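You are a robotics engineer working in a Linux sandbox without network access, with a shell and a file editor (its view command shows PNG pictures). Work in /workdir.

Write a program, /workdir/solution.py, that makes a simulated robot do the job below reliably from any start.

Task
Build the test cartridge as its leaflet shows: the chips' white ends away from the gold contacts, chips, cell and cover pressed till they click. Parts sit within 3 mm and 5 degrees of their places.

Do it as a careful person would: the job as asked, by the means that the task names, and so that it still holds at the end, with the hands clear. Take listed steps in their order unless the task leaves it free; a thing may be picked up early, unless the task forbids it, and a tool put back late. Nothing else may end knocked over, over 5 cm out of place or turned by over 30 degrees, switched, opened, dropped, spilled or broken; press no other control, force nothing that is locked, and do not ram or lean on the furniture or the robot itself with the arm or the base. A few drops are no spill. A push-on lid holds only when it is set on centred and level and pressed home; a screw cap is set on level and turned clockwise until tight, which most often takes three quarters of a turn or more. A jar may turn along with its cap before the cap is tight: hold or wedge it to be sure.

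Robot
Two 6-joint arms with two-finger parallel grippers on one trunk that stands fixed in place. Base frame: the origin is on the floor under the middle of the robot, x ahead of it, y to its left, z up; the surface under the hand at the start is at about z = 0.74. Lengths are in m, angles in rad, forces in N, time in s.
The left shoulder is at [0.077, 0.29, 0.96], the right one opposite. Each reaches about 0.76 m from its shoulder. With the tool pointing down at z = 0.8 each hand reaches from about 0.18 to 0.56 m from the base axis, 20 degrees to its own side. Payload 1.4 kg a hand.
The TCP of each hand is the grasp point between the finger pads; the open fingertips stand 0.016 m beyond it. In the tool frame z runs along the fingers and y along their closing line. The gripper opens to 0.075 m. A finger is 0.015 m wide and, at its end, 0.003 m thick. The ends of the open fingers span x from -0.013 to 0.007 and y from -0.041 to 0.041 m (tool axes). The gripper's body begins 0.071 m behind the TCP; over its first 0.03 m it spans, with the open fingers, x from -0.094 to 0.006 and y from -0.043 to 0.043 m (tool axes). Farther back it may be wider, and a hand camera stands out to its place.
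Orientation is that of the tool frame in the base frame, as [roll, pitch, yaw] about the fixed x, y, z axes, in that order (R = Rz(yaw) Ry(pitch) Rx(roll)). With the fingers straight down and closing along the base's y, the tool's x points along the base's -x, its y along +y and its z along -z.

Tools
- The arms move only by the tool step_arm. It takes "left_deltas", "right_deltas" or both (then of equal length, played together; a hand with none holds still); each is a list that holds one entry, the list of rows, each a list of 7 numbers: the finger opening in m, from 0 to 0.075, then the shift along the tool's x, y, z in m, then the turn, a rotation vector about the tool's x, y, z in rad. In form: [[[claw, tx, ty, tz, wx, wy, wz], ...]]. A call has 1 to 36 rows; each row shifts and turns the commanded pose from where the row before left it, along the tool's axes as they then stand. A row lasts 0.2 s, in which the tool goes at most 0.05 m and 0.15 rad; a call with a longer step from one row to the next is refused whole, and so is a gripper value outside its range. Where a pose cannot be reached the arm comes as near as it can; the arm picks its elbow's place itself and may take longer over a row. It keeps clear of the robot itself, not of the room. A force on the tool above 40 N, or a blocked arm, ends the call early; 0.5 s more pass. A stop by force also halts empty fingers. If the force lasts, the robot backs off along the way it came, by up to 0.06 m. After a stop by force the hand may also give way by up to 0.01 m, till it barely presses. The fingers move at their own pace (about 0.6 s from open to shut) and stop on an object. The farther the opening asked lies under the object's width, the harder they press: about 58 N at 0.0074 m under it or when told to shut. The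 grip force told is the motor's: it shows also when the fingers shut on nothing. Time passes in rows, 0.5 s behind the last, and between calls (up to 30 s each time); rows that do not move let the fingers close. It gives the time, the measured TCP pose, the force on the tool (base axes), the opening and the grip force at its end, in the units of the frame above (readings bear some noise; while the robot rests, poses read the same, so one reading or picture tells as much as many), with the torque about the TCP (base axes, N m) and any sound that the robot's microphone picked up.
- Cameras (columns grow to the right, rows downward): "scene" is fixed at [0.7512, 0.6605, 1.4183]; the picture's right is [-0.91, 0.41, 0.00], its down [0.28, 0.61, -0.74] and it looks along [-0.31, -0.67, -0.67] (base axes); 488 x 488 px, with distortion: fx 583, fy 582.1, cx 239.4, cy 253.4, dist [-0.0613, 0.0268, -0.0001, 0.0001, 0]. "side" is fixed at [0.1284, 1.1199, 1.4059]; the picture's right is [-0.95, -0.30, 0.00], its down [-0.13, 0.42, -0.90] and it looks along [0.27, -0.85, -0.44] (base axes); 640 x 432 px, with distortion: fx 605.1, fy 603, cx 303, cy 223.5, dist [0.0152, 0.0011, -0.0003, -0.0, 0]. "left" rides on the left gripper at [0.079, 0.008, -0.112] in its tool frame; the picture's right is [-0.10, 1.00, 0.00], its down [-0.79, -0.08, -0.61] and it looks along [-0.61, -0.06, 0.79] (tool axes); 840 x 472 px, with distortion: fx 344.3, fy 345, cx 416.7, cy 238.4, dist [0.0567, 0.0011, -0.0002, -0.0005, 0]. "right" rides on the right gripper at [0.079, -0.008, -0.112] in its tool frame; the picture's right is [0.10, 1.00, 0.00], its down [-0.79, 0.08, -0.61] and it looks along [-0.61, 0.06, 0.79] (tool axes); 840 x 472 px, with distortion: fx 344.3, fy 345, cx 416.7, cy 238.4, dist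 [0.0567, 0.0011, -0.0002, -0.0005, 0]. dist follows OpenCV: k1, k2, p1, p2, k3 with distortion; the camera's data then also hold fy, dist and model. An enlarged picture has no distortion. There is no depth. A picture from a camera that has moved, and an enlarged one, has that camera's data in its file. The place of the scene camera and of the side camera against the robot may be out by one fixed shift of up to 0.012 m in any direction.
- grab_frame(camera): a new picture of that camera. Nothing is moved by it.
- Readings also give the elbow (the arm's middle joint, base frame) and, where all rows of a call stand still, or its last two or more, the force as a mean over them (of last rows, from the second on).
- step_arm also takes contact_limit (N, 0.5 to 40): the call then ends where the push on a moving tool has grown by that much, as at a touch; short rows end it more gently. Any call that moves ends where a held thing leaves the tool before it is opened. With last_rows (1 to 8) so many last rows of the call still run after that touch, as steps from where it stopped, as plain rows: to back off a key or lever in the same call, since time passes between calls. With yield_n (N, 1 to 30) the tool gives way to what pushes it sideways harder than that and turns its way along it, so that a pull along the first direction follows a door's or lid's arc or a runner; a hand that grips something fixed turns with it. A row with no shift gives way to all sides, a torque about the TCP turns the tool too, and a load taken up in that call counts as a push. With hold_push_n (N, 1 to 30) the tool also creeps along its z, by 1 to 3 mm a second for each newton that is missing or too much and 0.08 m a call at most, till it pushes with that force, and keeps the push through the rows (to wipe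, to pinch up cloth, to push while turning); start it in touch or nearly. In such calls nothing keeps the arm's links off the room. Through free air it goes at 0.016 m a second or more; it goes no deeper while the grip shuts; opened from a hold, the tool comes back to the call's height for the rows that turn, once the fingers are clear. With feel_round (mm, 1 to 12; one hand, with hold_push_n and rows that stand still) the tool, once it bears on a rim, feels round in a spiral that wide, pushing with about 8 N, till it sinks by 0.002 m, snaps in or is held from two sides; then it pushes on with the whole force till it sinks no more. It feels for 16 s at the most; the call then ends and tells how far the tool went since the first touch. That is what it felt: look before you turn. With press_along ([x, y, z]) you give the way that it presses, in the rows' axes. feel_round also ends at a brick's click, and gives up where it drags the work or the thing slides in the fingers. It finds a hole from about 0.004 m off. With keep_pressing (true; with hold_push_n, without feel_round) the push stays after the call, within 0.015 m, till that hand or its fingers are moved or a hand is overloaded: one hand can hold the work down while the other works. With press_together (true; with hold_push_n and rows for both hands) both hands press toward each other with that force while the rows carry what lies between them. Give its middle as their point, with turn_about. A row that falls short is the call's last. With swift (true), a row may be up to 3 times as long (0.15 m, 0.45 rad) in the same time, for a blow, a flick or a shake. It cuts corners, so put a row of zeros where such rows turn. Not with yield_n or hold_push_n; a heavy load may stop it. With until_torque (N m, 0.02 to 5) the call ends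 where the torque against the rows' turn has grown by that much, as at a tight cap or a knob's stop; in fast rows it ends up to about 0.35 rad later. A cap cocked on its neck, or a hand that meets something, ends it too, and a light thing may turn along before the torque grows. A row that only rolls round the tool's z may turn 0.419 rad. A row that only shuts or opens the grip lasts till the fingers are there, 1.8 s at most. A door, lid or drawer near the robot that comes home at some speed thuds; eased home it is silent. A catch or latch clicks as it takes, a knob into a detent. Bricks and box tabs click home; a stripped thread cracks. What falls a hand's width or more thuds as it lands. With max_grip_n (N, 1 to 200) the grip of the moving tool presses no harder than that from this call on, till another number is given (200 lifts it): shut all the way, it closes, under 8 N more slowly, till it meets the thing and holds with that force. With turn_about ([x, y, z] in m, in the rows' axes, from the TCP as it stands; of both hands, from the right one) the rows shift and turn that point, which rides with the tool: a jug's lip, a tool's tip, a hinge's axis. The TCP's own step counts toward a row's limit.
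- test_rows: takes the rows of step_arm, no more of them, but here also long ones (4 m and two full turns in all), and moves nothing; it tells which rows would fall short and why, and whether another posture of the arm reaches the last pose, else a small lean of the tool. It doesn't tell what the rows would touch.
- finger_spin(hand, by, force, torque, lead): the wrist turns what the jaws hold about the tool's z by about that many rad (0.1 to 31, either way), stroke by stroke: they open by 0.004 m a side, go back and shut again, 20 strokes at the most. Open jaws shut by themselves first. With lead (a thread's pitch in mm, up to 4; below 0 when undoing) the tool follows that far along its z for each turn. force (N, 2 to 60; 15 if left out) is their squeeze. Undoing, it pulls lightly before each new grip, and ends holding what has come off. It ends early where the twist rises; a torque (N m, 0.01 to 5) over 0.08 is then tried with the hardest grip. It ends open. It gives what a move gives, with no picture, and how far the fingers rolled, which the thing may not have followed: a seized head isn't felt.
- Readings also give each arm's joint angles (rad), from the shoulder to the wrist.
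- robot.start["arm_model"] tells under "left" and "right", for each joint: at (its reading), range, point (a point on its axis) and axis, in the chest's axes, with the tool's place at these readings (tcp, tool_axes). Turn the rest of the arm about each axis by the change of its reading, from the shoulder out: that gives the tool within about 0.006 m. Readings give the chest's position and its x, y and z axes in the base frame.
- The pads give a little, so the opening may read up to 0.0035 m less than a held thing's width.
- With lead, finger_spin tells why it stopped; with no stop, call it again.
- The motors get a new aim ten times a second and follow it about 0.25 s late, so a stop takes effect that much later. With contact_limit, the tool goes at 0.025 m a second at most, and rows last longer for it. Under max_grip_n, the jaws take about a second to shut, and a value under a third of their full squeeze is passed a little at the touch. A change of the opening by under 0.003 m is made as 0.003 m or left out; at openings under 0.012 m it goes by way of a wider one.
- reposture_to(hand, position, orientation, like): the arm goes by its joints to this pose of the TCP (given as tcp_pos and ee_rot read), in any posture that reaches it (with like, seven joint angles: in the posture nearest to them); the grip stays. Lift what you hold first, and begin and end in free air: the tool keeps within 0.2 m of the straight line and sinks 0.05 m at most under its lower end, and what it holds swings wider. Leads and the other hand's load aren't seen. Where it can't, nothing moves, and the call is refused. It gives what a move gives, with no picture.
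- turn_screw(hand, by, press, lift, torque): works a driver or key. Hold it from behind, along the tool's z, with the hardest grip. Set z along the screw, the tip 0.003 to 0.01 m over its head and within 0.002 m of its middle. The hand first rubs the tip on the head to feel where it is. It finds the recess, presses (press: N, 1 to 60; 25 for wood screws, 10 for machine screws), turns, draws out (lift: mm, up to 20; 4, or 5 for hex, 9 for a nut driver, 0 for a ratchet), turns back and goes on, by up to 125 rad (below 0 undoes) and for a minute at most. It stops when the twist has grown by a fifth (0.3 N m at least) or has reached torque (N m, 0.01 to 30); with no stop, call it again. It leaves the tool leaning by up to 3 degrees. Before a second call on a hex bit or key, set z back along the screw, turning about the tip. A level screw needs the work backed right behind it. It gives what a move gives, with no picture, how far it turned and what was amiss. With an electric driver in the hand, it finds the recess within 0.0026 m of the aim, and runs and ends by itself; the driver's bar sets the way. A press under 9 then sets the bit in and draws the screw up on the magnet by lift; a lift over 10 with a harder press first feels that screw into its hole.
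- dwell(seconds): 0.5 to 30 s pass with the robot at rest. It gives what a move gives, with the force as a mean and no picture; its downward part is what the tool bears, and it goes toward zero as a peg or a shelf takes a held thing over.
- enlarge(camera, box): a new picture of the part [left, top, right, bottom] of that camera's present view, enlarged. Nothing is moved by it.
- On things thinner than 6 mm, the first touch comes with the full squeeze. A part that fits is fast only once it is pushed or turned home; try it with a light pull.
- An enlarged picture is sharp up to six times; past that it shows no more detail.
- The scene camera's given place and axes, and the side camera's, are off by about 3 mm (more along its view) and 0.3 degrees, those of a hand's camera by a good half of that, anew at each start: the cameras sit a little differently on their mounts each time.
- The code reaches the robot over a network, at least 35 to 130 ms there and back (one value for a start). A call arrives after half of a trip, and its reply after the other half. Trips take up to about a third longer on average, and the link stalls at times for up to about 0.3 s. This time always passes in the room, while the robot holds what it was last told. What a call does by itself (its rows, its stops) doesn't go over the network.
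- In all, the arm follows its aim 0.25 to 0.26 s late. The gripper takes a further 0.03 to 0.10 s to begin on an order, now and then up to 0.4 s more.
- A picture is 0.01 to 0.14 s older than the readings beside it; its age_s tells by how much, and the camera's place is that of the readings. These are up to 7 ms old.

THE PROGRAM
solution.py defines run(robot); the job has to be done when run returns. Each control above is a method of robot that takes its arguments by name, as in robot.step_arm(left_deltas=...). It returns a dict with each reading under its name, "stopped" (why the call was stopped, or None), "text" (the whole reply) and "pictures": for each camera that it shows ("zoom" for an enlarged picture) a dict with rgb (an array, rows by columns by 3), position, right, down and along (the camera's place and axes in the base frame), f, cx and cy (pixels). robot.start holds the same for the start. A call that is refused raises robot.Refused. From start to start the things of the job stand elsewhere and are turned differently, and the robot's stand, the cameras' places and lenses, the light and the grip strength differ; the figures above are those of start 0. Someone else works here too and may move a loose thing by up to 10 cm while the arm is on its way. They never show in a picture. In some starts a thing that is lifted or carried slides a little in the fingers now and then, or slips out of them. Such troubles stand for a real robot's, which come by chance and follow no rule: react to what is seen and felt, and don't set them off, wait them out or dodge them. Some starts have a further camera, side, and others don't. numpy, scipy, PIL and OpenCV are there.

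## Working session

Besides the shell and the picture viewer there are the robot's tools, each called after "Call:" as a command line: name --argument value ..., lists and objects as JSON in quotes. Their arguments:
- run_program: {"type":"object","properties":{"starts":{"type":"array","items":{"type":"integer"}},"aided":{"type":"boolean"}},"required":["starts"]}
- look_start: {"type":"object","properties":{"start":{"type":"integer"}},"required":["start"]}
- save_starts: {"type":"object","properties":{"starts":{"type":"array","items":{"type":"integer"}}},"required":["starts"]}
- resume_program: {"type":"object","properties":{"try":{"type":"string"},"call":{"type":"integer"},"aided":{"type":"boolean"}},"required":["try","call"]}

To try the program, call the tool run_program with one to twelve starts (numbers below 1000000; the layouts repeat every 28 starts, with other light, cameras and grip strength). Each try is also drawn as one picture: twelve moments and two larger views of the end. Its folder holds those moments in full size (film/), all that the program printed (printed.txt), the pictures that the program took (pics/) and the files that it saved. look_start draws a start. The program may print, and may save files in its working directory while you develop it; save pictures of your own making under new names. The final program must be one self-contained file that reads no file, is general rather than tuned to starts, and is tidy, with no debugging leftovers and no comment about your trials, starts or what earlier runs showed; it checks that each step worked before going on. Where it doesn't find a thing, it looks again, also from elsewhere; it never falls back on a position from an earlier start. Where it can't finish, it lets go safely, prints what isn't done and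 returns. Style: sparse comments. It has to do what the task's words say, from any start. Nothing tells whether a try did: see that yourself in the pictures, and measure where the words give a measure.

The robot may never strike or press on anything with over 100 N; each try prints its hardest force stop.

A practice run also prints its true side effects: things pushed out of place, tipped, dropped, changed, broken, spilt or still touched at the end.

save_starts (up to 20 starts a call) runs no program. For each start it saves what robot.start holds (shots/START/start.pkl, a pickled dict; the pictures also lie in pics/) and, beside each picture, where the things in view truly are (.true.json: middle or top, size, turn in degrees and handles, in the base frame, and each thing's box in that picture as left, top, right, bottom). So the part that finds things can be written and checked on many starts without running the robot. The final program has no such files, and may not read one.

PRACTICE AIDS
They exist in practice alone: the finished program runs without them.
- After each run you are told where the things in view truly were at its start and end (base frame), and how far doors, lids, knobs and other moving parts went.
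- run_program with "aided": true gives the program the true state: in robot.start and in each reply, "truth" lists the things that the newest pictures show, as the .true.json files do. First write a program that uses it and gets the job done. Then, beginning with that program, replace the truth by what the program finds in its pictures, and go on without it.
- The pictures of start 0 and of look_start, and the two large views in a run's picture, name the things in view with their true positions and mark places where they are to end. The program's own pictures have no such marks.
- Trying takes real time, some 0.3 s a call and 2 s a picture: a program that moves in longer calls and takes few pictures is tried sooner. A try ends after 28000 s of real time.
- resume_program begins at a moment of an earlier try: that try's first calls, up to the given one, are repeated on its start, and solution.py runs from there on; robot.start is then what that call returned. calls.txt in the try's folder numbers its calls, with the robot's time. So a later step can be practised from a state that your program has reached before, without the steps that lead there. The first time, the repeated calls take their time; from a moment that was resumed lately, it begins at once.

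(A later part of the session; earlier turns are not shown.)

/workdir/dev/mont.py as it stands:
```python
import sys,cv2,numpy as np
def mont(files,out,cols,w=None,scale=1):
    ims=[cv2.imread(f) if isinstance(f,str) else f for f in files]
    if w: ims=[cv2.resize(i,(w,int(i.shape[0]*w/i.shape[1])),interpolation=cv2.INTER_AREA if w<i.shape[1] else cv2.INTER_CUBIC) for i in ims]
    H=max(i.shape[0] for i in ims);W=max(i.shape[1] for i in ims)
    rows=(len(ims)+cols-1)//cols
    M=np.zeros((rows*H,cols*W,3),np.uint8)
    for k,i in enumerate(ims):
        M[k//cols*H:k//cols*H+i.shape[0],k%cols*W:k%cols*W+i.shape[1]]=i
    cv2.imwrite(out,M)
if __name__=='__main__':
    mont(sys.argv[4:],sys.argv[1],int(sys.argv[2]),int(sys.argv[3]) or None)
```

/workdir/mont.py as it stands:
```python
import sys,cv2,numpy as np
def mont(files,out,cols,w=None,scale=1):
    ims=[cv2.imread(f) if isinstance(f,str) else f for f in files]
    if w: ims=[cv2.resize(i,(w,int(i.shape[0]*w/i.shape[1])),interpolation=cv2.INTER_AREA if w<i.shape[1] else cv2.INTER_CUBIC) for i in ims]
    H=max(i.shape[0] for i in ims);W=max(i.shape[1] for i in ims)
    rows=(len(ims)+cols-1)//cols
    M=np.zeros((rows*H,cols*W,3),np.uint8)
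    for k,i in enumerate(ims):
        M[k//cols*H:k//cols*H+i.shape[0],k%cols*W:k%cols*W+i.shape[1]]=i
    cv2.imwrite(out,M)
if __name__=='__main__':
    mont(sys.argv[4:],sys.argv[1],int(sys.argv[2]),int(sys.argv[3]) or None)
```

```bash
cd /workdir && sed -n '1,/PICK program\|PICK mem\|PICK pic/p' runs/047_start75/log.txt | cut -c1-200 | grep -v "identify\|search\|FOUND"; echo ......; grep -A32 PULL_FREE runs/047_start75/log.txt | cut -c1-150 | head -24; echo .....; grep -B14 -A16 "Trouble" runs/047_start59/log.txt | cut -c1-190
```

```text
[  2] mount left [-3.2  0.2  1.7]
[  4] mount right [-1.5 -1.2  0.9]
[  5] kit [459.4  19.7 751. ] yaw 0 tilt 0 0.3
[  7] look left wide [-15.3   7.4  -6.2   2.2   2.9  -0.4] 0.79 513
[ 22] look right wide [-13.1  -5.6  -2.9  -3.5   0.1   3. ] 0.76 683
[ 47] look left wide [-1.8 -4.7 -2.8 -0.5 -0.5  0.1] 0.83 603
[ 50] PICK board [507.1 204.9 763.2] yaw 0 tilt 0 t=92 real=239
[ 53]   close left w 38.0 [510.8 205.3 783.7] yaw -90 tilt 165
[ 55]   home 1  [ 0.7  0.8  2.3  0.4 -0.1  0. ] look 0.90
[ 60]   gripped 37.3 [ 0.4 -0.1 -1.   0.2 -0.   0. ]
[ 62] INSERT board [505.6 204.2 775.3] yaw 1 tilt 0 t=106 real=268
[ 63]   TEXT stopped in row 8 (left hand): the held thing left the tool; the commanded pose is now the measured one
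[ 63]   STOP stopped in row 8 (left hand): the held thing left the tool; the commanded pose is now the 
[ 63] Trouble: the board slipped out of the fingers
[ 63] RECOVER t=110 real=273
[ 67]   RESTATE
[ 68] kit [460.2  19.1 751. ] yaw 0 tilt 0 0.3
[ 71] find board False [-0.3  0.2  1.8  0.2  0.3  1.4] 0.02 26
[ 72] find board False [ 0.4 -0.3  1.8 -0.7 -0.3 -0.2] 0.10 224
[ 73] find board False [-3.7  0.3  2.7 -1.4 -0.3  2.2] 0.14 338
[ 74] PICK board [486.8 108.9 755.4] yaw 3 tilt 7 t=122 real=308
[ 80]   close left w 38.0 [493.8 110.9 774.7] yaw -87 tilt 153
[ 86]   home 3 [ 0.2  3.2 -0.6] [ 2.5 -0.9  3.2] [-1.2  0.6 -0.1 -0.2  0.2  0.4] look 0.86
[ 91]   gripped 37.0 [-0.1 -0.2 -0.3 -0.3 -0.1  0.3]
[ 93] INSERT board [488.3 106.1 769.5] yaw 3 tilt 9 t=147 real=349
[102]   home 3 [2.  1.7 1.7] [-0.7  0.3 -0.3] [-0.4  0.3  1.  -0.2  0.2 -0.2] look 0.79
[104]   misfit [0.7 0.1 0. ] [-0.5 -0.2  0.1  0.   0.  -0.1]
[107] misfit [0.7 0.1 0.1] [ 0.3 -0.4  0.1 -0.   0.1 -0.2]
[107] PICK program chip [366.2  45.2 751. ] yaw 60 tilt 0 t=162 real=395
......
[174]   PULL_FREE picture chip [440.8 183.8 755.9] yaw -177 tilt 11 t=246 real=564
[178]     right [4. 4. 7.] [400.7 -36.5 769.6]
[179]     right [ 2.  2. 12.] [400.4 -37.2 768.6]
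[180]     right [ 0.  2. 17.] [400.4 -37.  767.9]
[181]     right [-0.  0. 22.] [400.  -37.1 767.4]
[182]     right [-2. -0. 26.] [399.6 -37.4 766.7]
[183]     right [-2. -2. 29.] [398.2 -38.8 764.9]
[190]     kit [460.6  16.5 751. ] yaw -0 tilt 0 -0.1
[191] INSERT picture chip [438.3 180.9 771.3] yaw -177 tilt 12 t=279 real=651
[200]   home 3 [-1.4  0.4  1.6] [-0.7 -0.2 -0.3] [-0.1  0.5  0.4  0.2 -0.   0.1] look 0.83
[202]   misfit [0.1 4.3 0.4] [-0.1 -0.   4.3  0.4 -0.2  0.1]
[209]   bear False [ 3. -1.  6.] [ 1. -0. 12.] [ 3. -2. 17.] [ 1. -0. 22.] [-1.  1. 25.] [-2.  1. 29.] grip 40 [448.3  42.6 784.1] yaw -90 tilt 170
[212] misfit [0.2 1.5 0.7] [0.1 0.  1.5 0.6 0.3 0.2]
[212] PRESS picture chip [448.7  41.2 761.4] yaw 0 tilt 1 t=307 real=717
[220]   home 3 [-0.   1.8  3. ] [-0.5 -1.  -0.5] [ 0.6 -1.   1.1  0.1 -0.1 -0.2] look 0.86
[222]   *** heard: snap
[223]   bear True [ 1. -0.  2.] [ 3. -2.  8.] grip 0 [448.6  39.9 787.8] yaw -90 tilt 165
[225] PICK logic chip [ 415.7 -105.3  758.1] yaw 0 tilt 0 t=320 real=742
[229]   close right w 26.4 [ 415.2 -107.1  781.4] yaw 90 tilt 165
[233]   home 2 [ 1.4 -1.8  0.5] [-0.2  0.6 -0.1  0.3 -0.2 -0.1] look 0.73
[236]   gripped 25.4 [-0.4  0.7 -0.6 -0.1 -0.1  0.1]
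[238] INSERT logic chip [ 414.6 -105.2  772.1] yaw 1 tilt 1 t=338 real=768
[249]   home 4 [-0.4 -0.1  0.5] [ 0.9 -0.5  0.1] [ 1.3 -0.2  2. ] [-0.2  0.2 -1.2 -1.8 -0.  -0.4] look 0.80
[251]   misfit [0.4 4.5 2.1] [-0.4  0.1  4.5 -2.1 -0.3 -0.5]
.....
[ 74]   home 4 [0.1 1.1 1.6] [ 0.3 -1.4  0.7] [-0.5  0.5  0.1] [-0.2 -0.2 -0.8  0.  -0.1  0. ] look 0.84
[ 76]   misfit [0.5 5.  0.2] [-0.4 -0.1  5.   0.1 -0.2  0.1]
[ 79]   *** heard: snap
[ 80]   bear True [ 2. -0.  6.] [-2.  0. 12.] [ 1. -0. 14.] grip 56 [501.9 107.8 785.9] yaw 0 tilt 170
[ 83] misfit [0.4 0.5 0.3] [-0.4  0.   0.5  0.3 -0.   0.2]
[ 83] PICK big chip [388.1   8.7 750.3] yaw -118 tilt 180 t=92 real=264
[ 86]   close left w 15.8 [388.1   9.4 758. ] yaw -118 tilt 175
[ 88]   home 1  [ 0.3  0.6  2.6 -0.3 -0.4  0.2] look 0.83
[ 91]   gripped 15.1 [-0.7  0.5  0.3 -0.3 -0.3  0. ]
[ 93] HAND_OVER big chip [387.2   8.6 765.2] yaw -118 tilt 179 t=107 real=292
[ 98]   look right wide [0. 0. 0. 0. 0. 0.] 0.89 19
[100]   look again right wide [0. 0. 0. 0. 0. 0.] 0.89 18
[101]   read False big chip -> big chip [0. 0. 0. 0. 0. 0.]
[102]   read False big chip -> big chip [0. 0. 0. 0. 0. 0.]
[102] Trouble: the chip's label cannot be read
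[102] RECOVER t=123 real=325
[106]   SET_ASIDE big chip [366.2 -21.8 868.3] yaw -58 tilt 106 t=133 real=336
[108]     TEXT stopped in row 17 (left hand): the force on the tool changed by as much as was asked; the commanded pose now lies on the row's line, as far along as the tool got
[108]     STOP stopped in row 17 (left hand): the force on the tool changed by as much as was asked; the 
[111] kit [505.   60.9 751. ] yaw 0 tilt 0 0.3
[113] RESTATE
[114] search right [324.4  -7.1 904.9] yaw 0 tilt 175
[115] look right wide [-11.3  -3.3  -0.4   1.7  -0.7  -0.6] 0.84 711
[118] FOUND big chip [370.9  -7.1 750.7] yaw -135 tilt 180
[118] identify picture chip [369.7  -8.  740. ] True (1.3s)
[118] PICK big chip [370.9  -7.1 750.7] yaw -135 tilt 180 t=160 real=381
[122]   close left w 15.8 [369.8  -8.1 757. ] yaw 46 tilt 174
[124]   home 1  [ 0.1  0.1  2.7  0.2 -0.1  0.2] look 0.78
[127]   gripped 15.1 [-0.1  0.5 -0.   0.2 -0.2  0.4]
[129] HAND_OVER big chip [369.2  -6.2 764.4] yaw -134 tilt 180 t=181 real=409
[134]   look right wide [0. 0. 0. 0. 0. 0.] 0.83 12
--
[338]   misfit [0.2 1.2 0.4] [ 0.1 -0.2  1.2 -0.4 -0.  -0. ]
[342]   *** heard: snap
[343]   bear True [ 2. -0.  5.] [ 4. -2. 12.] [ 2.  0. 14.] [ 3.  0. 18.] grip 43 [507.2  24.5 781.2] yaw -90 tilt 155
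[346] misfit [0.3 0.5 0.4] [ 0.   0.3  0.5 -0.4 -0.   0.1]
[346] PICK cover [589.6  48.9 751.2] yaw -6 tilt 0 t=468 real=966
[349]   close left w 61.75 [592.6  94.  773.9] yaw 99 tilt 145
[355]   home 3 [1.5 1.4 3.3] [ 0.   1.3 -0.8] [-0.4  0.2  0.5 -0.  -0.   0.4] look 0.77
[358]   gripped 58.0 [-0.6 -0.2 -1.8 -0.1  0.   0.2]
[360]   find cover False [ 0.   4.8  0.8 -0.8  1.1  2.7] 0.25 92
[361]   find cover True [ 3.1 -8.7  0.8 -0.1  0.5  2.6] 0.89 239
[361] LAY_DOWN cover [601.   38.3 765. ] yaw 12 tilt 1 t=488 real=996
[364]   find cover True [ -2.   -0.9 -21.5   0.1   1.1  -1. ] 0.80 229
[365]   TEXT stopped in row 1 (left hand): the held thing left the tool; the commanded pose is now the measured one
[365]   STOP stopped in row 1 (left hand): the held thing left the tool; the commanded pose is now the 
[365] Trouble: stopped in row 1 (left hand): the held thing left the tool; the commanded pose is now the measured one
[365] RECOVER t=495 real=1007
[369]   RESTATE
[370] kit [516.3  67.7 751. ] yaw 0 tilt 0 0.0
[371] search left [286.3  30.6 904.2] yaw -0 tilt 175
[373] find cover False [-0.   0.6 -1.8 -0.4 -1.6 -1.1] 0.24 42
[374] find cover False [ 1.1 -1.3 -2.7  1.   0.3  0.4] 0.09 48
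[375] FOUND cover [335.5  28.4 740.3] yaw -16 tilt 0
[375] identify cover [343.5  19.9 740. ] True (1.9s)
[375] PICK cover [335.5  28.4 740.3] yaw -16 tilt 0 t=508 real=1027
[378]   close left w 58.0 [335.5  31.  765.4] yaw -106 tilt 165
[382]   home 2 [1.5 1.3 1.5] [ 0.2  0.5  0.   0.1 -0.1 -0. ] look 0.90
[385]   gripped 57.6 [-0.5  0.3  0.2 -0.2 -0.2 -0. ]
[387] INSERT cover [332.3  29.1 755.5] yaw -16 tilt 0 t=528 real=1049
[390]   find cover True [ 0.  -0.3 -4.5 -1.1 -0.1  0. ] 0.93 403
[392]   home 1  [-0.4 -0.5  2.6 -0.4  0.1 -0.1] look 0.87
[394]   misfit [0.8 1.6 0.2] [-0.7 -0.4  1.6 -0.2 -0.  -0. ]
```

```bash
cd /workdir && ls runs/047_start61/pics | tail -8 | tr '\n' ' '; rm -f view/a.png; python mont.py view/a.png 2 840 runs/047_start61/o281_*.jpg runs/047_start61/o289_*.jpg $(ls runs/047_start59/o098_*.jpg runs/047_start59/o10[12]_*.jpg) runs/047_start61/film/11*.png
```

```text
312_zoom.json 312_zoom.png 314_zoom.json 314_zoom.png 316_zoom.json 316_zoom.png 325_zoom.json 325_zoom.png 
```

View /workdir/view/a.png

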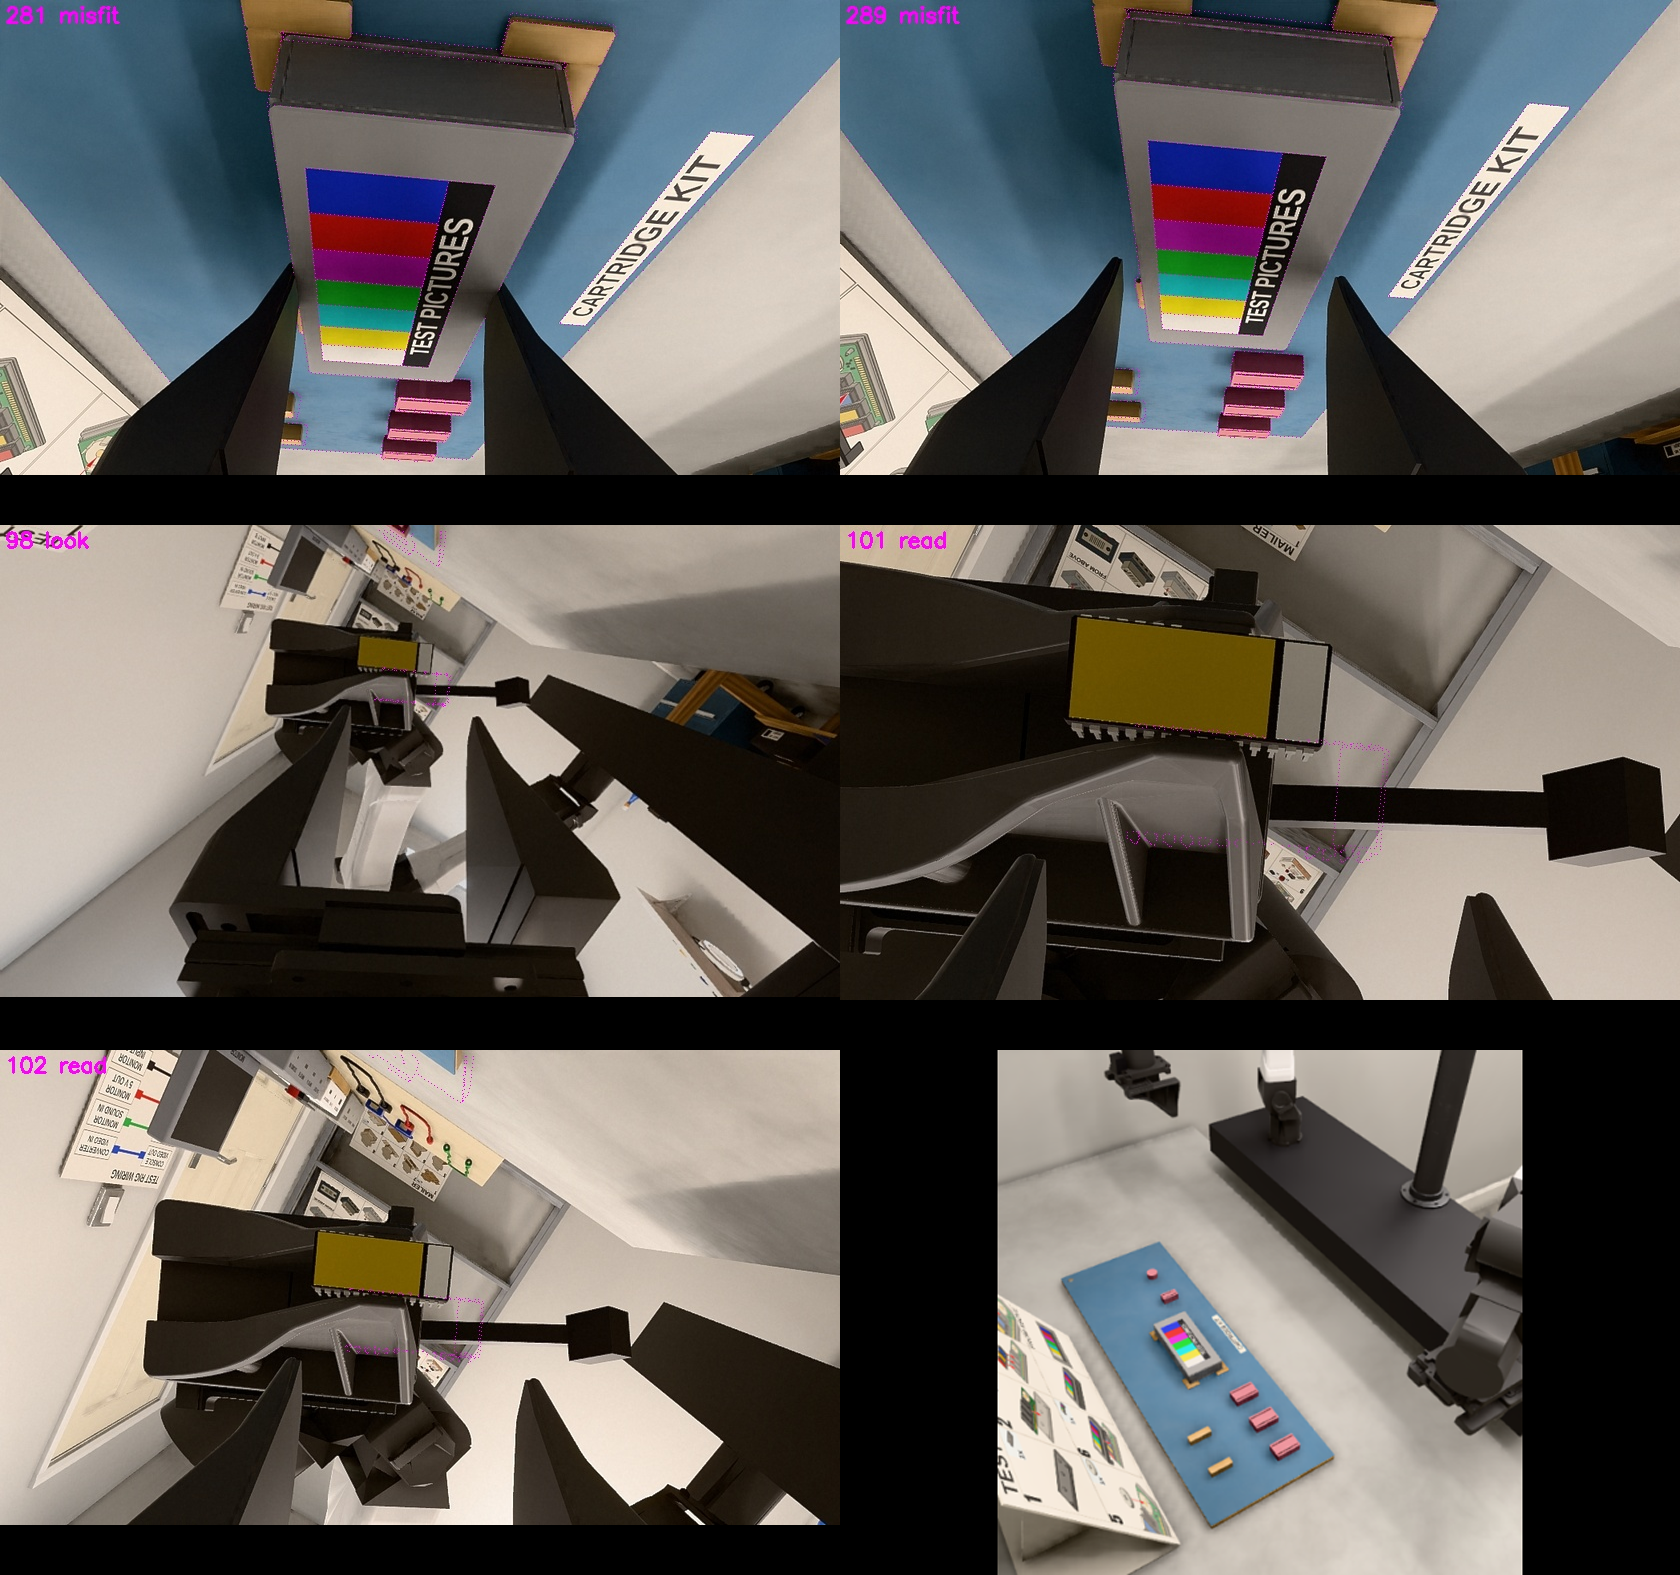

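```bash
cd /workdir && cat src/b_vision.py; sed -n '1,/PICK board/p' runs/047_start75/log.txt | cut -c1-150
```

```text
# ---------------------------------------------------------------- polygon models

def ring(x, y, r, z, n=12, start=0):
    a = start * DEG + np.arange(n) * 2 * np.pi / n
    return np.c_[x + r * np.cos(a), y + r * np.sin(a), np.full(n, z)]


def rect(x0, x1, y0, y1, z):
    (x0, x1), (y0, y1) = sorted((x0, x1)), sorted((y0, y1))
    return np.array([[x0, y0, z], [x1, y0, z], [x1, y1, z], [x0, y1, z]], float)


class Shape:
    """Coloured quads. A quad's weight tells how far its edges are trusted; 0 only hides."""

    METAL = (150, 145, 135)  # mirrors its surroundings, so it may look lighter or darker than them

    def __init__(self):
        self.quads, self.colours, self.weights, self.below = [], [], [], 0

    def face(self, P, colour, weight=1.0):
        for k in range(1, len(P) - 1, 2):
            self.quads.append(np.array([P[0], P[k], P[k + 1], P[min(k + 2, len(P) - 1)]], float))
            self.colours.append(colour)
            self.weights.append(weight)

    def walls(self, low, high, colour, weight=0.5):
        for k in range(len(low)):
            self.face([low[k - 1], low[k], high[k], high[k - 1]], colour, weight)

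    def loft(self, low, high, colour, weight=0.5):
        self.walls(low, high, colour, weight)
        self.face(high, colour, weight)
        self.face(low[::-1], colour, weight)

    def box(self, x0, x1, y0, y1, z0, z1, colour, weight=0.5):
        self.loft(rect(x0, x1, y0, y1, z0), rect(x0, x1, y0, y1, z1), colour, weight)

    def patch(self, x0, x1, y0, y1, z, colour, weight=1.0):
        self.face(rect(x0, x1, y0, y1, z), colour, weight)

    def ground(self):
        """The quads so far are drawn behind what sinks a little into them."""
        self.below = len(self.quads)

    def done(self):
        self.quads = np.array(self.quads)
        self.setback = np.where(np.arange(len(self.quads)) < self.below, 1.05, 1)
        self.colours = np.array(self.colours, np.float32)
        self.weights = np.array(self.weights, float)
        self.shiny = (self.colours == self.METAL).all(1)
        return self


# ---------------------------------------------------------------- pictures and model fitting

class Picture:
    """A picture without distortion, and its camera's pose T."""

    def __init__(self, rgb, fx, fy, cx, cy, T):
        self.rgb, self.fx, self.fy, self.cx, self.cy, self.T = rgb, fx, fy, cx, cy, T
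        self.h, self.w = rgb.shape[:2]
        self.camera, self.anchored = None, False

    @classmethod
    def of(cls, p):
        fx, fy, rgb = p["f"], p.get("fy", p["f"]), np.ascontiguousarray(p["rgb"])
        if p.get("dist") is not None:
            K = np.array([[fx, 0, p["cx"]], [0, fy, p["cy"]], [0, 0, 1]])
            crop = 1 + max(0, p["dist"][0]) * 0.8 * (p["cx"] ** 2 + p["cy"] ** 2) / fx ** 2
            fx, fy = fx * crop, fy * crop
            maps = cv2.initUndistortRectifyMap(K, np.array(p["dist"], float), None,
                                               K * [crop, crop, 1], rgb.shape[1::-1], cv2.CV_32F)
            rgb = cv2.remap(rgb, *maps, cv2.INTER_CUBIC, borderMode=cv2.BORDER_REPLICATE)
        U, _, V = np.linalg.svd(np.array([p["right"], p["down"], p["along"]], float).T)
        return cls(rgb, fx, fy, p["cx"], p["cy"], pose(U @ V, np.array(p["position"]) * 1000))

    def pixels(self, C):
        z = np.maximum(C[..., 2], 1e-3)
        return np.stack([self.cx + self.fx * C[..., 0] / z, self.cy + self.fy * C[..., 1] / z], -1)

    def project(self, P):
        return self.pixels(apply(inv(self.T), P))

    def shows(self, P, border=0):
        uv = self.project(P)
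        return ((uv >= border) & (uv <= [self.w - 1 - border, self.h - 1 - border])).all(-1)

    def rays(self, uv):
        uv = np.asarray(uv, float)
        d = np.stack([(uv[..., 0] - self.cx) / self.fx, (uv[..., 1] - self.cy) / self.fy,
                      np.ones(uv.shape[:-1])], -1)
        return d @ self.T[:3, :3].T

    def on_level(self, uv, z):
        d = self.rays(uv)
        return self.T[:3, 3] + d * ((z - self.T[2, 3]) / np.minimum(d[..., 2], -1e-3))[..., None]

    def cut(self, low, high, scale=1.0):
        """The part between two pixel corners, made smaller by scale; None if there is none."""
        u0, v0 = np.clip(low, 0, [self.w, self.h]).astype(int)
        u1, v1 = np.clip(high, 0, [self.w, self.h]).astype(int)
        w, h = int((u1 - u0) * scale), int((v1 - v0) * scale)
        if min(w, h) < 12:
            return None
        su, sv = w / (u1 - u0), h / (v1 - v0)
        rgb = cv2.resize(self.rgb[v0:v1, u0:u1], (w, h), interpolation=cv2.INTER_AREA)
        return Picture(rgb, self.fx * su, self.fy * sv, (self.cx - u0 + 0.5) * su - 0.5,
                       (self.cy - v0 + 0.5) * sv - 0.5, self.T)


def spread(counts):
    """For counts [2, 3]: owners [0, 0, 1, 1, 1] and ranks [0, 1, 0, 1, 2]."""
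    owner = np.repeat(np.arange(len(counts)), counts)
    return owner, np.arange(len(owner)) - (np.cumsum(counts) - counts)[owner]


class Drawing:
    """What a picture's camera should see of bodies, each a (shape, pose)."""

    BACKDROP = (175, 170, 160)

    def __init__(self, pic, bodies):
        self.pic = pic
        view = inv(pic.T)
        Q = np.concatenate([apply(view @ T, s.quads) for s, T in bodies])
        body, _ = spread(np.array([len(s.quads) for s, _ in bodies]))
        n = np.cross(Q[:, 2] - Q[:, 0], Q[:, 3] - Q[:, 1])
        n /= np.linalg.norm(n, axis=1, keepdims=True) + 1e-12
        far = (n * Q[:, 0]).sum(1)
        uv = pic.pixels(Q)
        behind = (Q[..., 2] < 5).any(1)
        inside = ((uv.max(1) > 0) & (uv.min(1) < [pic.w, pic.h])).all(1)
        keep = (far < -1e-6) & (Q[..., 2] > 5).any(1) & (inside | behind)
        self.Q, self.body = Q[keep], body[keep]
        self.weight = np.concatenate([s.weights for s, _ in bodies])[keep]
        self.shiny = np.append(np.concatenate([s.shiny for s, _ in bodies])[keep], False)
        light = np.where(self.shiny[:-1], 0.8, 0.66 + 0.34 * np.clip(n[keep] @ pic.T[2, :3], -0.3, 1))
        colours = np.concatenate([s.colours for s, _ in bodies])[keep] * light[:, None]
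        self.colours = np.vstack([colours, self.BACKDROP]).astype(np.float32)
        top = np.where(behind, 0, np.ceil(uv[..., 1].min(1)))[keep]
        bottom = np.where(behind, pic.h, np.floor(uv[..., 1].max(1)))[keep]
        far *= np.concatenate([s.setback for s, _ in bodies])
        self.ids, self.nearness = self.fill(n[keep] / far[keep, None], top, bottom)
        self.rgb = self.colours[self.ids]

    def fill(self, planes, top, bottom):
        pic = self.pic
        top = np.clip(top, 0, pic.h).astype(int)
        bottom = np.clip(bottom, -1, pic.h - 1).astype(int)
        quad, v = spread(np.maximum(bottom - top + 1, 0))
        v = v + top[quad]
        y = (v - pic.cy) / pic.fy
        sides = np.cross(self.Q, np.roll(self.Q, -1, 1))[quad]
        a, b = sides[..., 0], sides[..., 1] * y[:, None] + sides[..., 2]
        x = -b / np.where(np.abs(a) < 1e-12, 1e-12, a) * pic.fx + pic.cx
        real = np.abs(sides).sum(-1) > 1e-9
        left = np.ceil(np.where(real & (a <= -1e-12), x, 0).max(1).clip(0, pic.w)).astype(int)
        right = np.where(real & (a > -1e-12), x, pic.w).min(1).clip(-1, pic.w - 1)
        row, u = spread(np.maximum(np.floor(right).astype(int) - left + 1, 0))
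        plane = planes[quad]
        start = plane[:, 0] * (left - pic.cx) / pic.fx + plane[:, 1] * y + plane[:, 2]
        near = start[row] + (plane[:, 0] / pic.fx)[row] * u
        at = (v * pic.w + left)[row] + u
        nearest = np.zeros(pic.h * pic.w)
        np.maximum.at(nearest, at, near)
        won = near >= nearest[at]
        ids = np.full(pic.h * pic.w, -1)
        ids[at[won]] = quad[row[won]]
        return ids.reshape(pic.h, pic.w), nearest.reshape(pic.h, pic.w)

    def shows(self, count):
        """Where the first count bodies are seen."""
        return np.append(self.body < count, False)[self.ids]

    def hands(self, border):
        """One over the depth of the hands at and round each pixel; 0 away from them."""
        near = np.where(np.append(self.weight == 0, False)[self.ids], self.nearness, 0)
        return cv2.dilate(near.astype("f4"), np.ones((2 * border + 1,) * 2))

    def outline(self, count, step):
        """Points along the visible edges of the first count bodies."""
        pic = self.pic
        quads = np.flatnonzero((self.body < count) & (self.weight > 0.01))
        quad, corner = np.repeat(quads, 4), np.tile(np.arange(4), len(quads))
        A, B = self.Q[quad, corner], self.Q[quad, (corner + 1) % 4]
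        t0, t1 = np.zeros(len(A)), np.ones(len(A))
        for wall in ([pic.fx, 0, pic.cx - 4], [-pic.fx, 0, pic.w - 5 - pic.cx],
                     [0, pic.fy, pic.cy - 4], [0, -pic.fy, pic.h - 5 - pic.cy]):
            a, b = A @ wall, B @ wall
            t = a / np.where(np.abs(a - b) < 1e-9, 1e-9, a - b)
            t0 = np.where(a < 0, np.where(b < 0, 2, np.maximum(t0, t)), t0)
            t1 = np.where(b < 0, np.minimum(t1, t), t1)
        A, B = A + (B - A) * t0[:, None], A + (B - A) * t1[:, None]
        along = pic.pixels(B) - pic.pixels(A)
        length = np.where(t1 > t0, np.linalg.norm(along, axis=1), 0)
        counts = np.where(length > 1.5, np.ceil(np.minimum(length / step, 60)), 0).astype(int)
        edge, k = spread(counts)
        s = (k + 0.5) / counts[edge]
        s = s * A[edge, 2] / (s * A[edge, 2] + (1 - s) * B[edge, 2])
        C = A[edge] + (B - A)[edge] * s[:, None]
        normal = along[edge][:, ::-1] * [-1, 1] / length[edge, None]
        uv = pic.pixels(C)
        inner, outer = (self.ids[tuple(np.rint(uv + d * normal).astype(int).T[::-1])]
                        for d in (-0.9, 0.9))
        contrast = np.abs(self.colours[inner] - self.colours[outer]).max(1)
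        ok = (inner == quad[edge]) & (contrast > 12)
        either_way = (self.shiny[inner] | self.shiny[outer]) & (self.colours[outer].max(1) > 40) \
            & (self.colours[inner].max(1) > 40)
        weight = self.weight[quad[edge]] * np.minimum(1, 0.3 + length[edge] / step) / (1 + either_way)
        return dict(C=C[ok], uv=uv[ok], normal=normal[ok], either_way=either_way[ok], weight=weight[ok])


def profiles(image, uv, normal, reach):
    """The change of colour across edges, from -reach to reach pixels off them."""
    at = (uv[:, None] + normal[:, None] * np.arange(-reach - 1, reach + 2)[:, None]).astype("f4")
    line = cv2.remap(image, at[..., 0], at[..., 1], cv2.INTER_LINEAR,
                     borderMode=cv2.BORDER_REPLICATE)
    return line[:, 2:] - line[:, :-2]


def match_edges(pic, moving, others, reach, step=9):
    """For points on the moving bodies' edges: how like the picture is at each offset."""
    drawing = Drawing(pic, moving + others)
    e = drawing.outline(len(moving), step)
    ok = drawing.hands(4)[tuple(np.rint(e["uv"]).astype(int).T[::-1])] * e["C"][:, 2] < 1
    e = {k: v[ok] for k, v in e.items()}
    if ok.sum() < 4:
        return None
    window = np.exp(-0.5 * (np.arange(-4, 5) / 2.2) ** 2).astype("f4")
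    model = profiles(cv2.GaussianBlur(drawing.rgb, (0, 0), 1.1), e["uv"], e["normal"], 4)
    seen = profiles(cv2.GaussianBlur(pic.rgb.astype("f4"), (0, 0), 0.8), e["uv"], e["normal"],
                    reach + 4)
    slide = np.lib.stride_tricks.sliding_window_view
    strength = np.einsum("nkc,k->n", model ** 2, window)[:, None] + 1e-3
    common = np.einsum("ndck,nkc->nd", slide(seen, 9, 1), model * window[:, None])
    energy = slide((seen ** 2).sum(2), 9, 1) @ window
    common[e["either_way"]] = np.abs(common[e["either_way"]])
    e["like"] = common / np.sqrt(strength * (energy + 0.03 * strength + 150))
    e["P"] = apply(pic.T, e["C"])
    (x, y, z), (nu, nv) = e["C"].T, e["normal"].T * [[pic.fx], [pic.fy]]
    e["pull"] = np.c_[nu / z, nv / z, -(nu * x + nv * y) / z ** 2] @ pic.T[:3, :3].T
    return e


def best_offsets(like, guess, width):
    """The best match near each guessed offset, between pixels, and how good it is."""
    reach = like.shape[1] // 2
    near = np.exp(-0.5 * ((np.arange(-reach, reach + 1) - guess[:, None]) / width) ** 2)
    peak = np.zeros(like.shape, bool)
    peak[:, 1:-1] = (like[:, 1:-1] >= like[:, :-2]) & (like[:, 1:-1] > like[:, 2:])
    merit = np.where(peak, np.maximum(like, 0) ** 2 * near, 0)
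    rows, k = np.arange(len(like)), merit.argmax(1).clip(1, 2 * reach - 1)
    a, b, c = like[rows, k - 1], like[rows, k], like[rows, k + 1]
    offset = k - reach + (0.5 * (a - c) / np.minimum(a - 2 * b + c, -1e-6)).clip(-0.6, 0.6)
    return offset, np.where(merit[rows, k] > 1e-4, b, 0)


class Fit:
    """A pose T found in pictures. score: the share of its edges that are there."""

    def __init__(self, T, score=0.0, points=0, cov=None):
        self.T, self.score, self.points = T, score, points
        self.cov = np.eye(6) * 1e4 if cov is None else cov

    def sure(self, score=0.5, points=25):
        return self.score >= score and self.points >= points


def variance(xy, z, lean, yaw):
    return np.diag(np.array([xy, xy, z, lean, lean, yaw], float) ** 2)


def fit_pose(pics, parts, T, cov, others, radii, prior=None):
    """Moves rigidly joined parts, each (shape, pose in T), till their edges lie on the pictures'.

    cov is the spread of the pose about prior (T if left out), radii the search width per round.
    """
    prior = T if prior is None else prior
    stiffness, rng = np.linalg.inv(cov), np.random.default_rng(0)
    reach, fit = 12, Fit(T)
    for radius in radii:
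        moving = [(s, T @ at) for s, at in parts]
        corners = np.concatenate([apply(at, s.quads.reshape(-1, 3)) for s, at in moving])
        found = []
        for pic in pics:
            C = apply(inv(pic.T), corners)
            size = pic.fx / max(60, norm(T[:3, 3] - pic.T[:3, 3]))
            scale = min(1, (reach - 1) / (radius * size))
            uv, border = pic.pixels(C), (reach + 6) / scale
            if C[:, 2].min() < 5:
                uv = np.array([[0, 0], [pic.w, pic.h]])
            part = pic.cut(uv.min(0) - border, uv.max(0) + border, scale)
            e = part and match_edges(part, moving, others, reach)
            if e:
                found.append(e)
        if not found:
            fit = Fit(T)
            continue
        P, pull, like, weight = (np.concatenate([e[k] for e in found])
                                 for k in ("P", "pull", "like", "weight"))
        J = np.c_[pull, np.cross(P - T[:3, 3], pull) * DEG]
        to_prior = gap(T, prior)
        d = coarse_step(J, like, weight, stiffness, to_prior, radius, rng)
        for width in (2.0, 1.5, 1.0, 1.0):
            offset, good = best_offsets(like, J @ d, width * 1.5)
            w = weight * (good.clip(0.4, 1) - 0.4) / 0.6 / (1 + ((offset - J @ d) / width) ** 2) ** 2
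            trust = 3 * min(1, 150 / max(w.sum(), 1))
            H = trust * (J.T * w) @ J + stiffness
            d = np.linalg.solve(H, trust * (J.T * w) @ offset + stiffness @ to_prior)
        T = nudged(T, d)
        hit = (good.clip(0.4, 0.8) - 0.4) / 0.4 * np.exp(-0.5 * ((offset - J @ d) / 1.5) ** 2)
        fit = Fit(T, (hit * weight).sum() / weight.sum(), int((hit > 0.5).sum()), np.linalg.inv(H))
    return fit


def coarse_step(J, like, weight, stiffness, to_prior, radius, rng):
    """Searches at random for the nudge that puts most edges on a match."""
    pick = rng.permutation(len(J))[:400]
    J, like, weight = J[pick], np.maximum(like[pick], 0) ** 2, weight[pick] / weight[pick].sum()
    reach, rows = like.shape[1] // 2, np.arange(len(J))
    widest = min(reach, 1.5 * radius * np.median(np.linalg.norm(J[:, :3], axis=1)))
    cov = np.linalg.inv(stiffness + (J.T * weight) @ J / (0.35 * widest) ** 2)
    root = np.linalg.cholesky(cov)
    seeds = np.zeros((1, 6))
    for size, blur in ((1, 1.6), (0.45, 1.1), (0.2, 0.7), (0.1, 0.5)):
        table = np.pad(cv2.GaussianBlur(like, (9, 1), blur), ((0, 0), (1, 1)))
        tries = seeds[rng.integers(len(seeds), size=500)] + size * rng.normal(size=(500, 6)) @ root.T
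        tries = np.vstack([seeds, tries])
        k = np.rint(tries @ J.T).clip(-reach - 1, reach + 1).astype(int) + reach + 1
        off = tries - to_prior
        merit = table[rows, k] @ weight - 0.002 * ((off @ stiffness) * off).sum(1)
        seeds = tries[np.argsort(-merit)[:12]]
    return seeds[0]


[  2] mount left [-3.2  0.2  1.7]
[  4] mount right [-1.5 -1.2  0.9]
[  5] kit [459.4  19.7 751. ] yaw 0 tilt 0 0.3
[  6] search left [ 315.1  139.3 1004.9] yaw -0 tilt 160
[  7] look left wide [-15.3   7.4  -6.2   2.2   2.9  -0.4] 0.79 513
[ 10] FOUND bottom shell [444.4  19.6 751. ] yaw 0 tilt 0
[ 11] FOUND board [507.1 204.9 763.2] yaw 0 tilt 0
[ 12] FOUND logic chip [ 415.7 -105.3  758.1] yaw 0 tilt 0
[ 13] FOUND coin cell [ 416.1 -175.3  761.5] yaw 0 tilt 0
[ 14] FOUND cover [ 521.2 -174.1  751.1] yaw -121 tilt 0
[ 14] identify cover [ 511.  -173.9  751. ] True (0.7s)
[ 15] FOUND picture chip [444.6 185.9 758.6] yaw -177 tilt 0
[ 15] identify program chip [465.7 185.2 751. ] True (1.2s)
[ 16] FOUND memory chip [368.6 239.  751.9] yaw 116 tilt 1
[ 16] identify program chip [370.3 234.4 751. ] True (2.0s)
[ 17] identify program chip [473.9 183.8 751. ] False (3.5s)
[ 18] identify program chip [369.6 236.1 751. ] False (4.6s)
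[ 19] identify program chip [420.9 184.4 751. ] False (7.5s)
[ 21] search right [ 315.8 -129.6 1004.4] yaw 0 tilt 160
[ 22] look right wide [-13.1  -5.6  -2.9  -3.5   0.1   3. ] 0.76 683
[ 25] identify program chip [ 485.5 -186.1  751. ] False (7.6s)
[ 26] identify program chip [415.2 131.3 751. ] False (2.5s)
[ 27] identify program chip [417.3 241.7 751. ] False (3.5s)
[ 29] search left [ 406.7  259.6 1005. ] yaw -0 tilt 160
[ 31] identify program chip [ 569.2 -173.2  740. ] False (3.5s)
[ 32] identify program chip [483.3 228.9 751. ] False (5.2s)
[ 33] identify program chip [ 516.9 -135.7  751. ] False (3.1s)
[ 35] search right [ 259.4  -90.7 1021.3] yaw 45 tilt 165
[ 37] identify program chip [ 530.7 -215.9  751. ] False (4.8s)
[ 38] identify program chip [ 415.1 -113.7  751. ] False (2.8s)
[ 39] identify program chip [ 590.1 -138.9  740. ] False (3.3s)
[ 40] search right [ 406.3 -120.8 1006.5] yaw 0 tilt 160
[ 42] identify program chip [508.3 146.3 751. ] False (3.2s)
[ 43] identify program chip [ 454.8 -156.2  751. ] False (2.1s)
[ 44] identify program chip [426.3  70.6 751. ] False (2.1s)
[ 46] search left [ 259.9  380.  1021.9] yaw 0 tilt 165
[ 47] look left wide [-1.8 -4.7 -2.8 -0.5 -0.5  0.1] 0.83 603
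[ 50] FOUND program chip [366.2  45.2 751. ] yaw 60 tilt 0
[ 50] identify program chip [357.9  34.1 740. ] True (0.9s)
[ 50] PICK board [507.1 204.9 763.2] yaw 0 tilt 0 t=92 real=239
```

```bash
cd /workdir && rm -f view/a.png; python mont.py view/a.png 2 840 $(for c in 019 027 033 039 044 050; do ls runs/047_start75/o${c}_*.jpg | while read f; do echo $(stat -c %y $f | cut -c12-29) $f; done | sort | tail -1 | cut -d' ' -f2; done)
```

```text
(no output)
```

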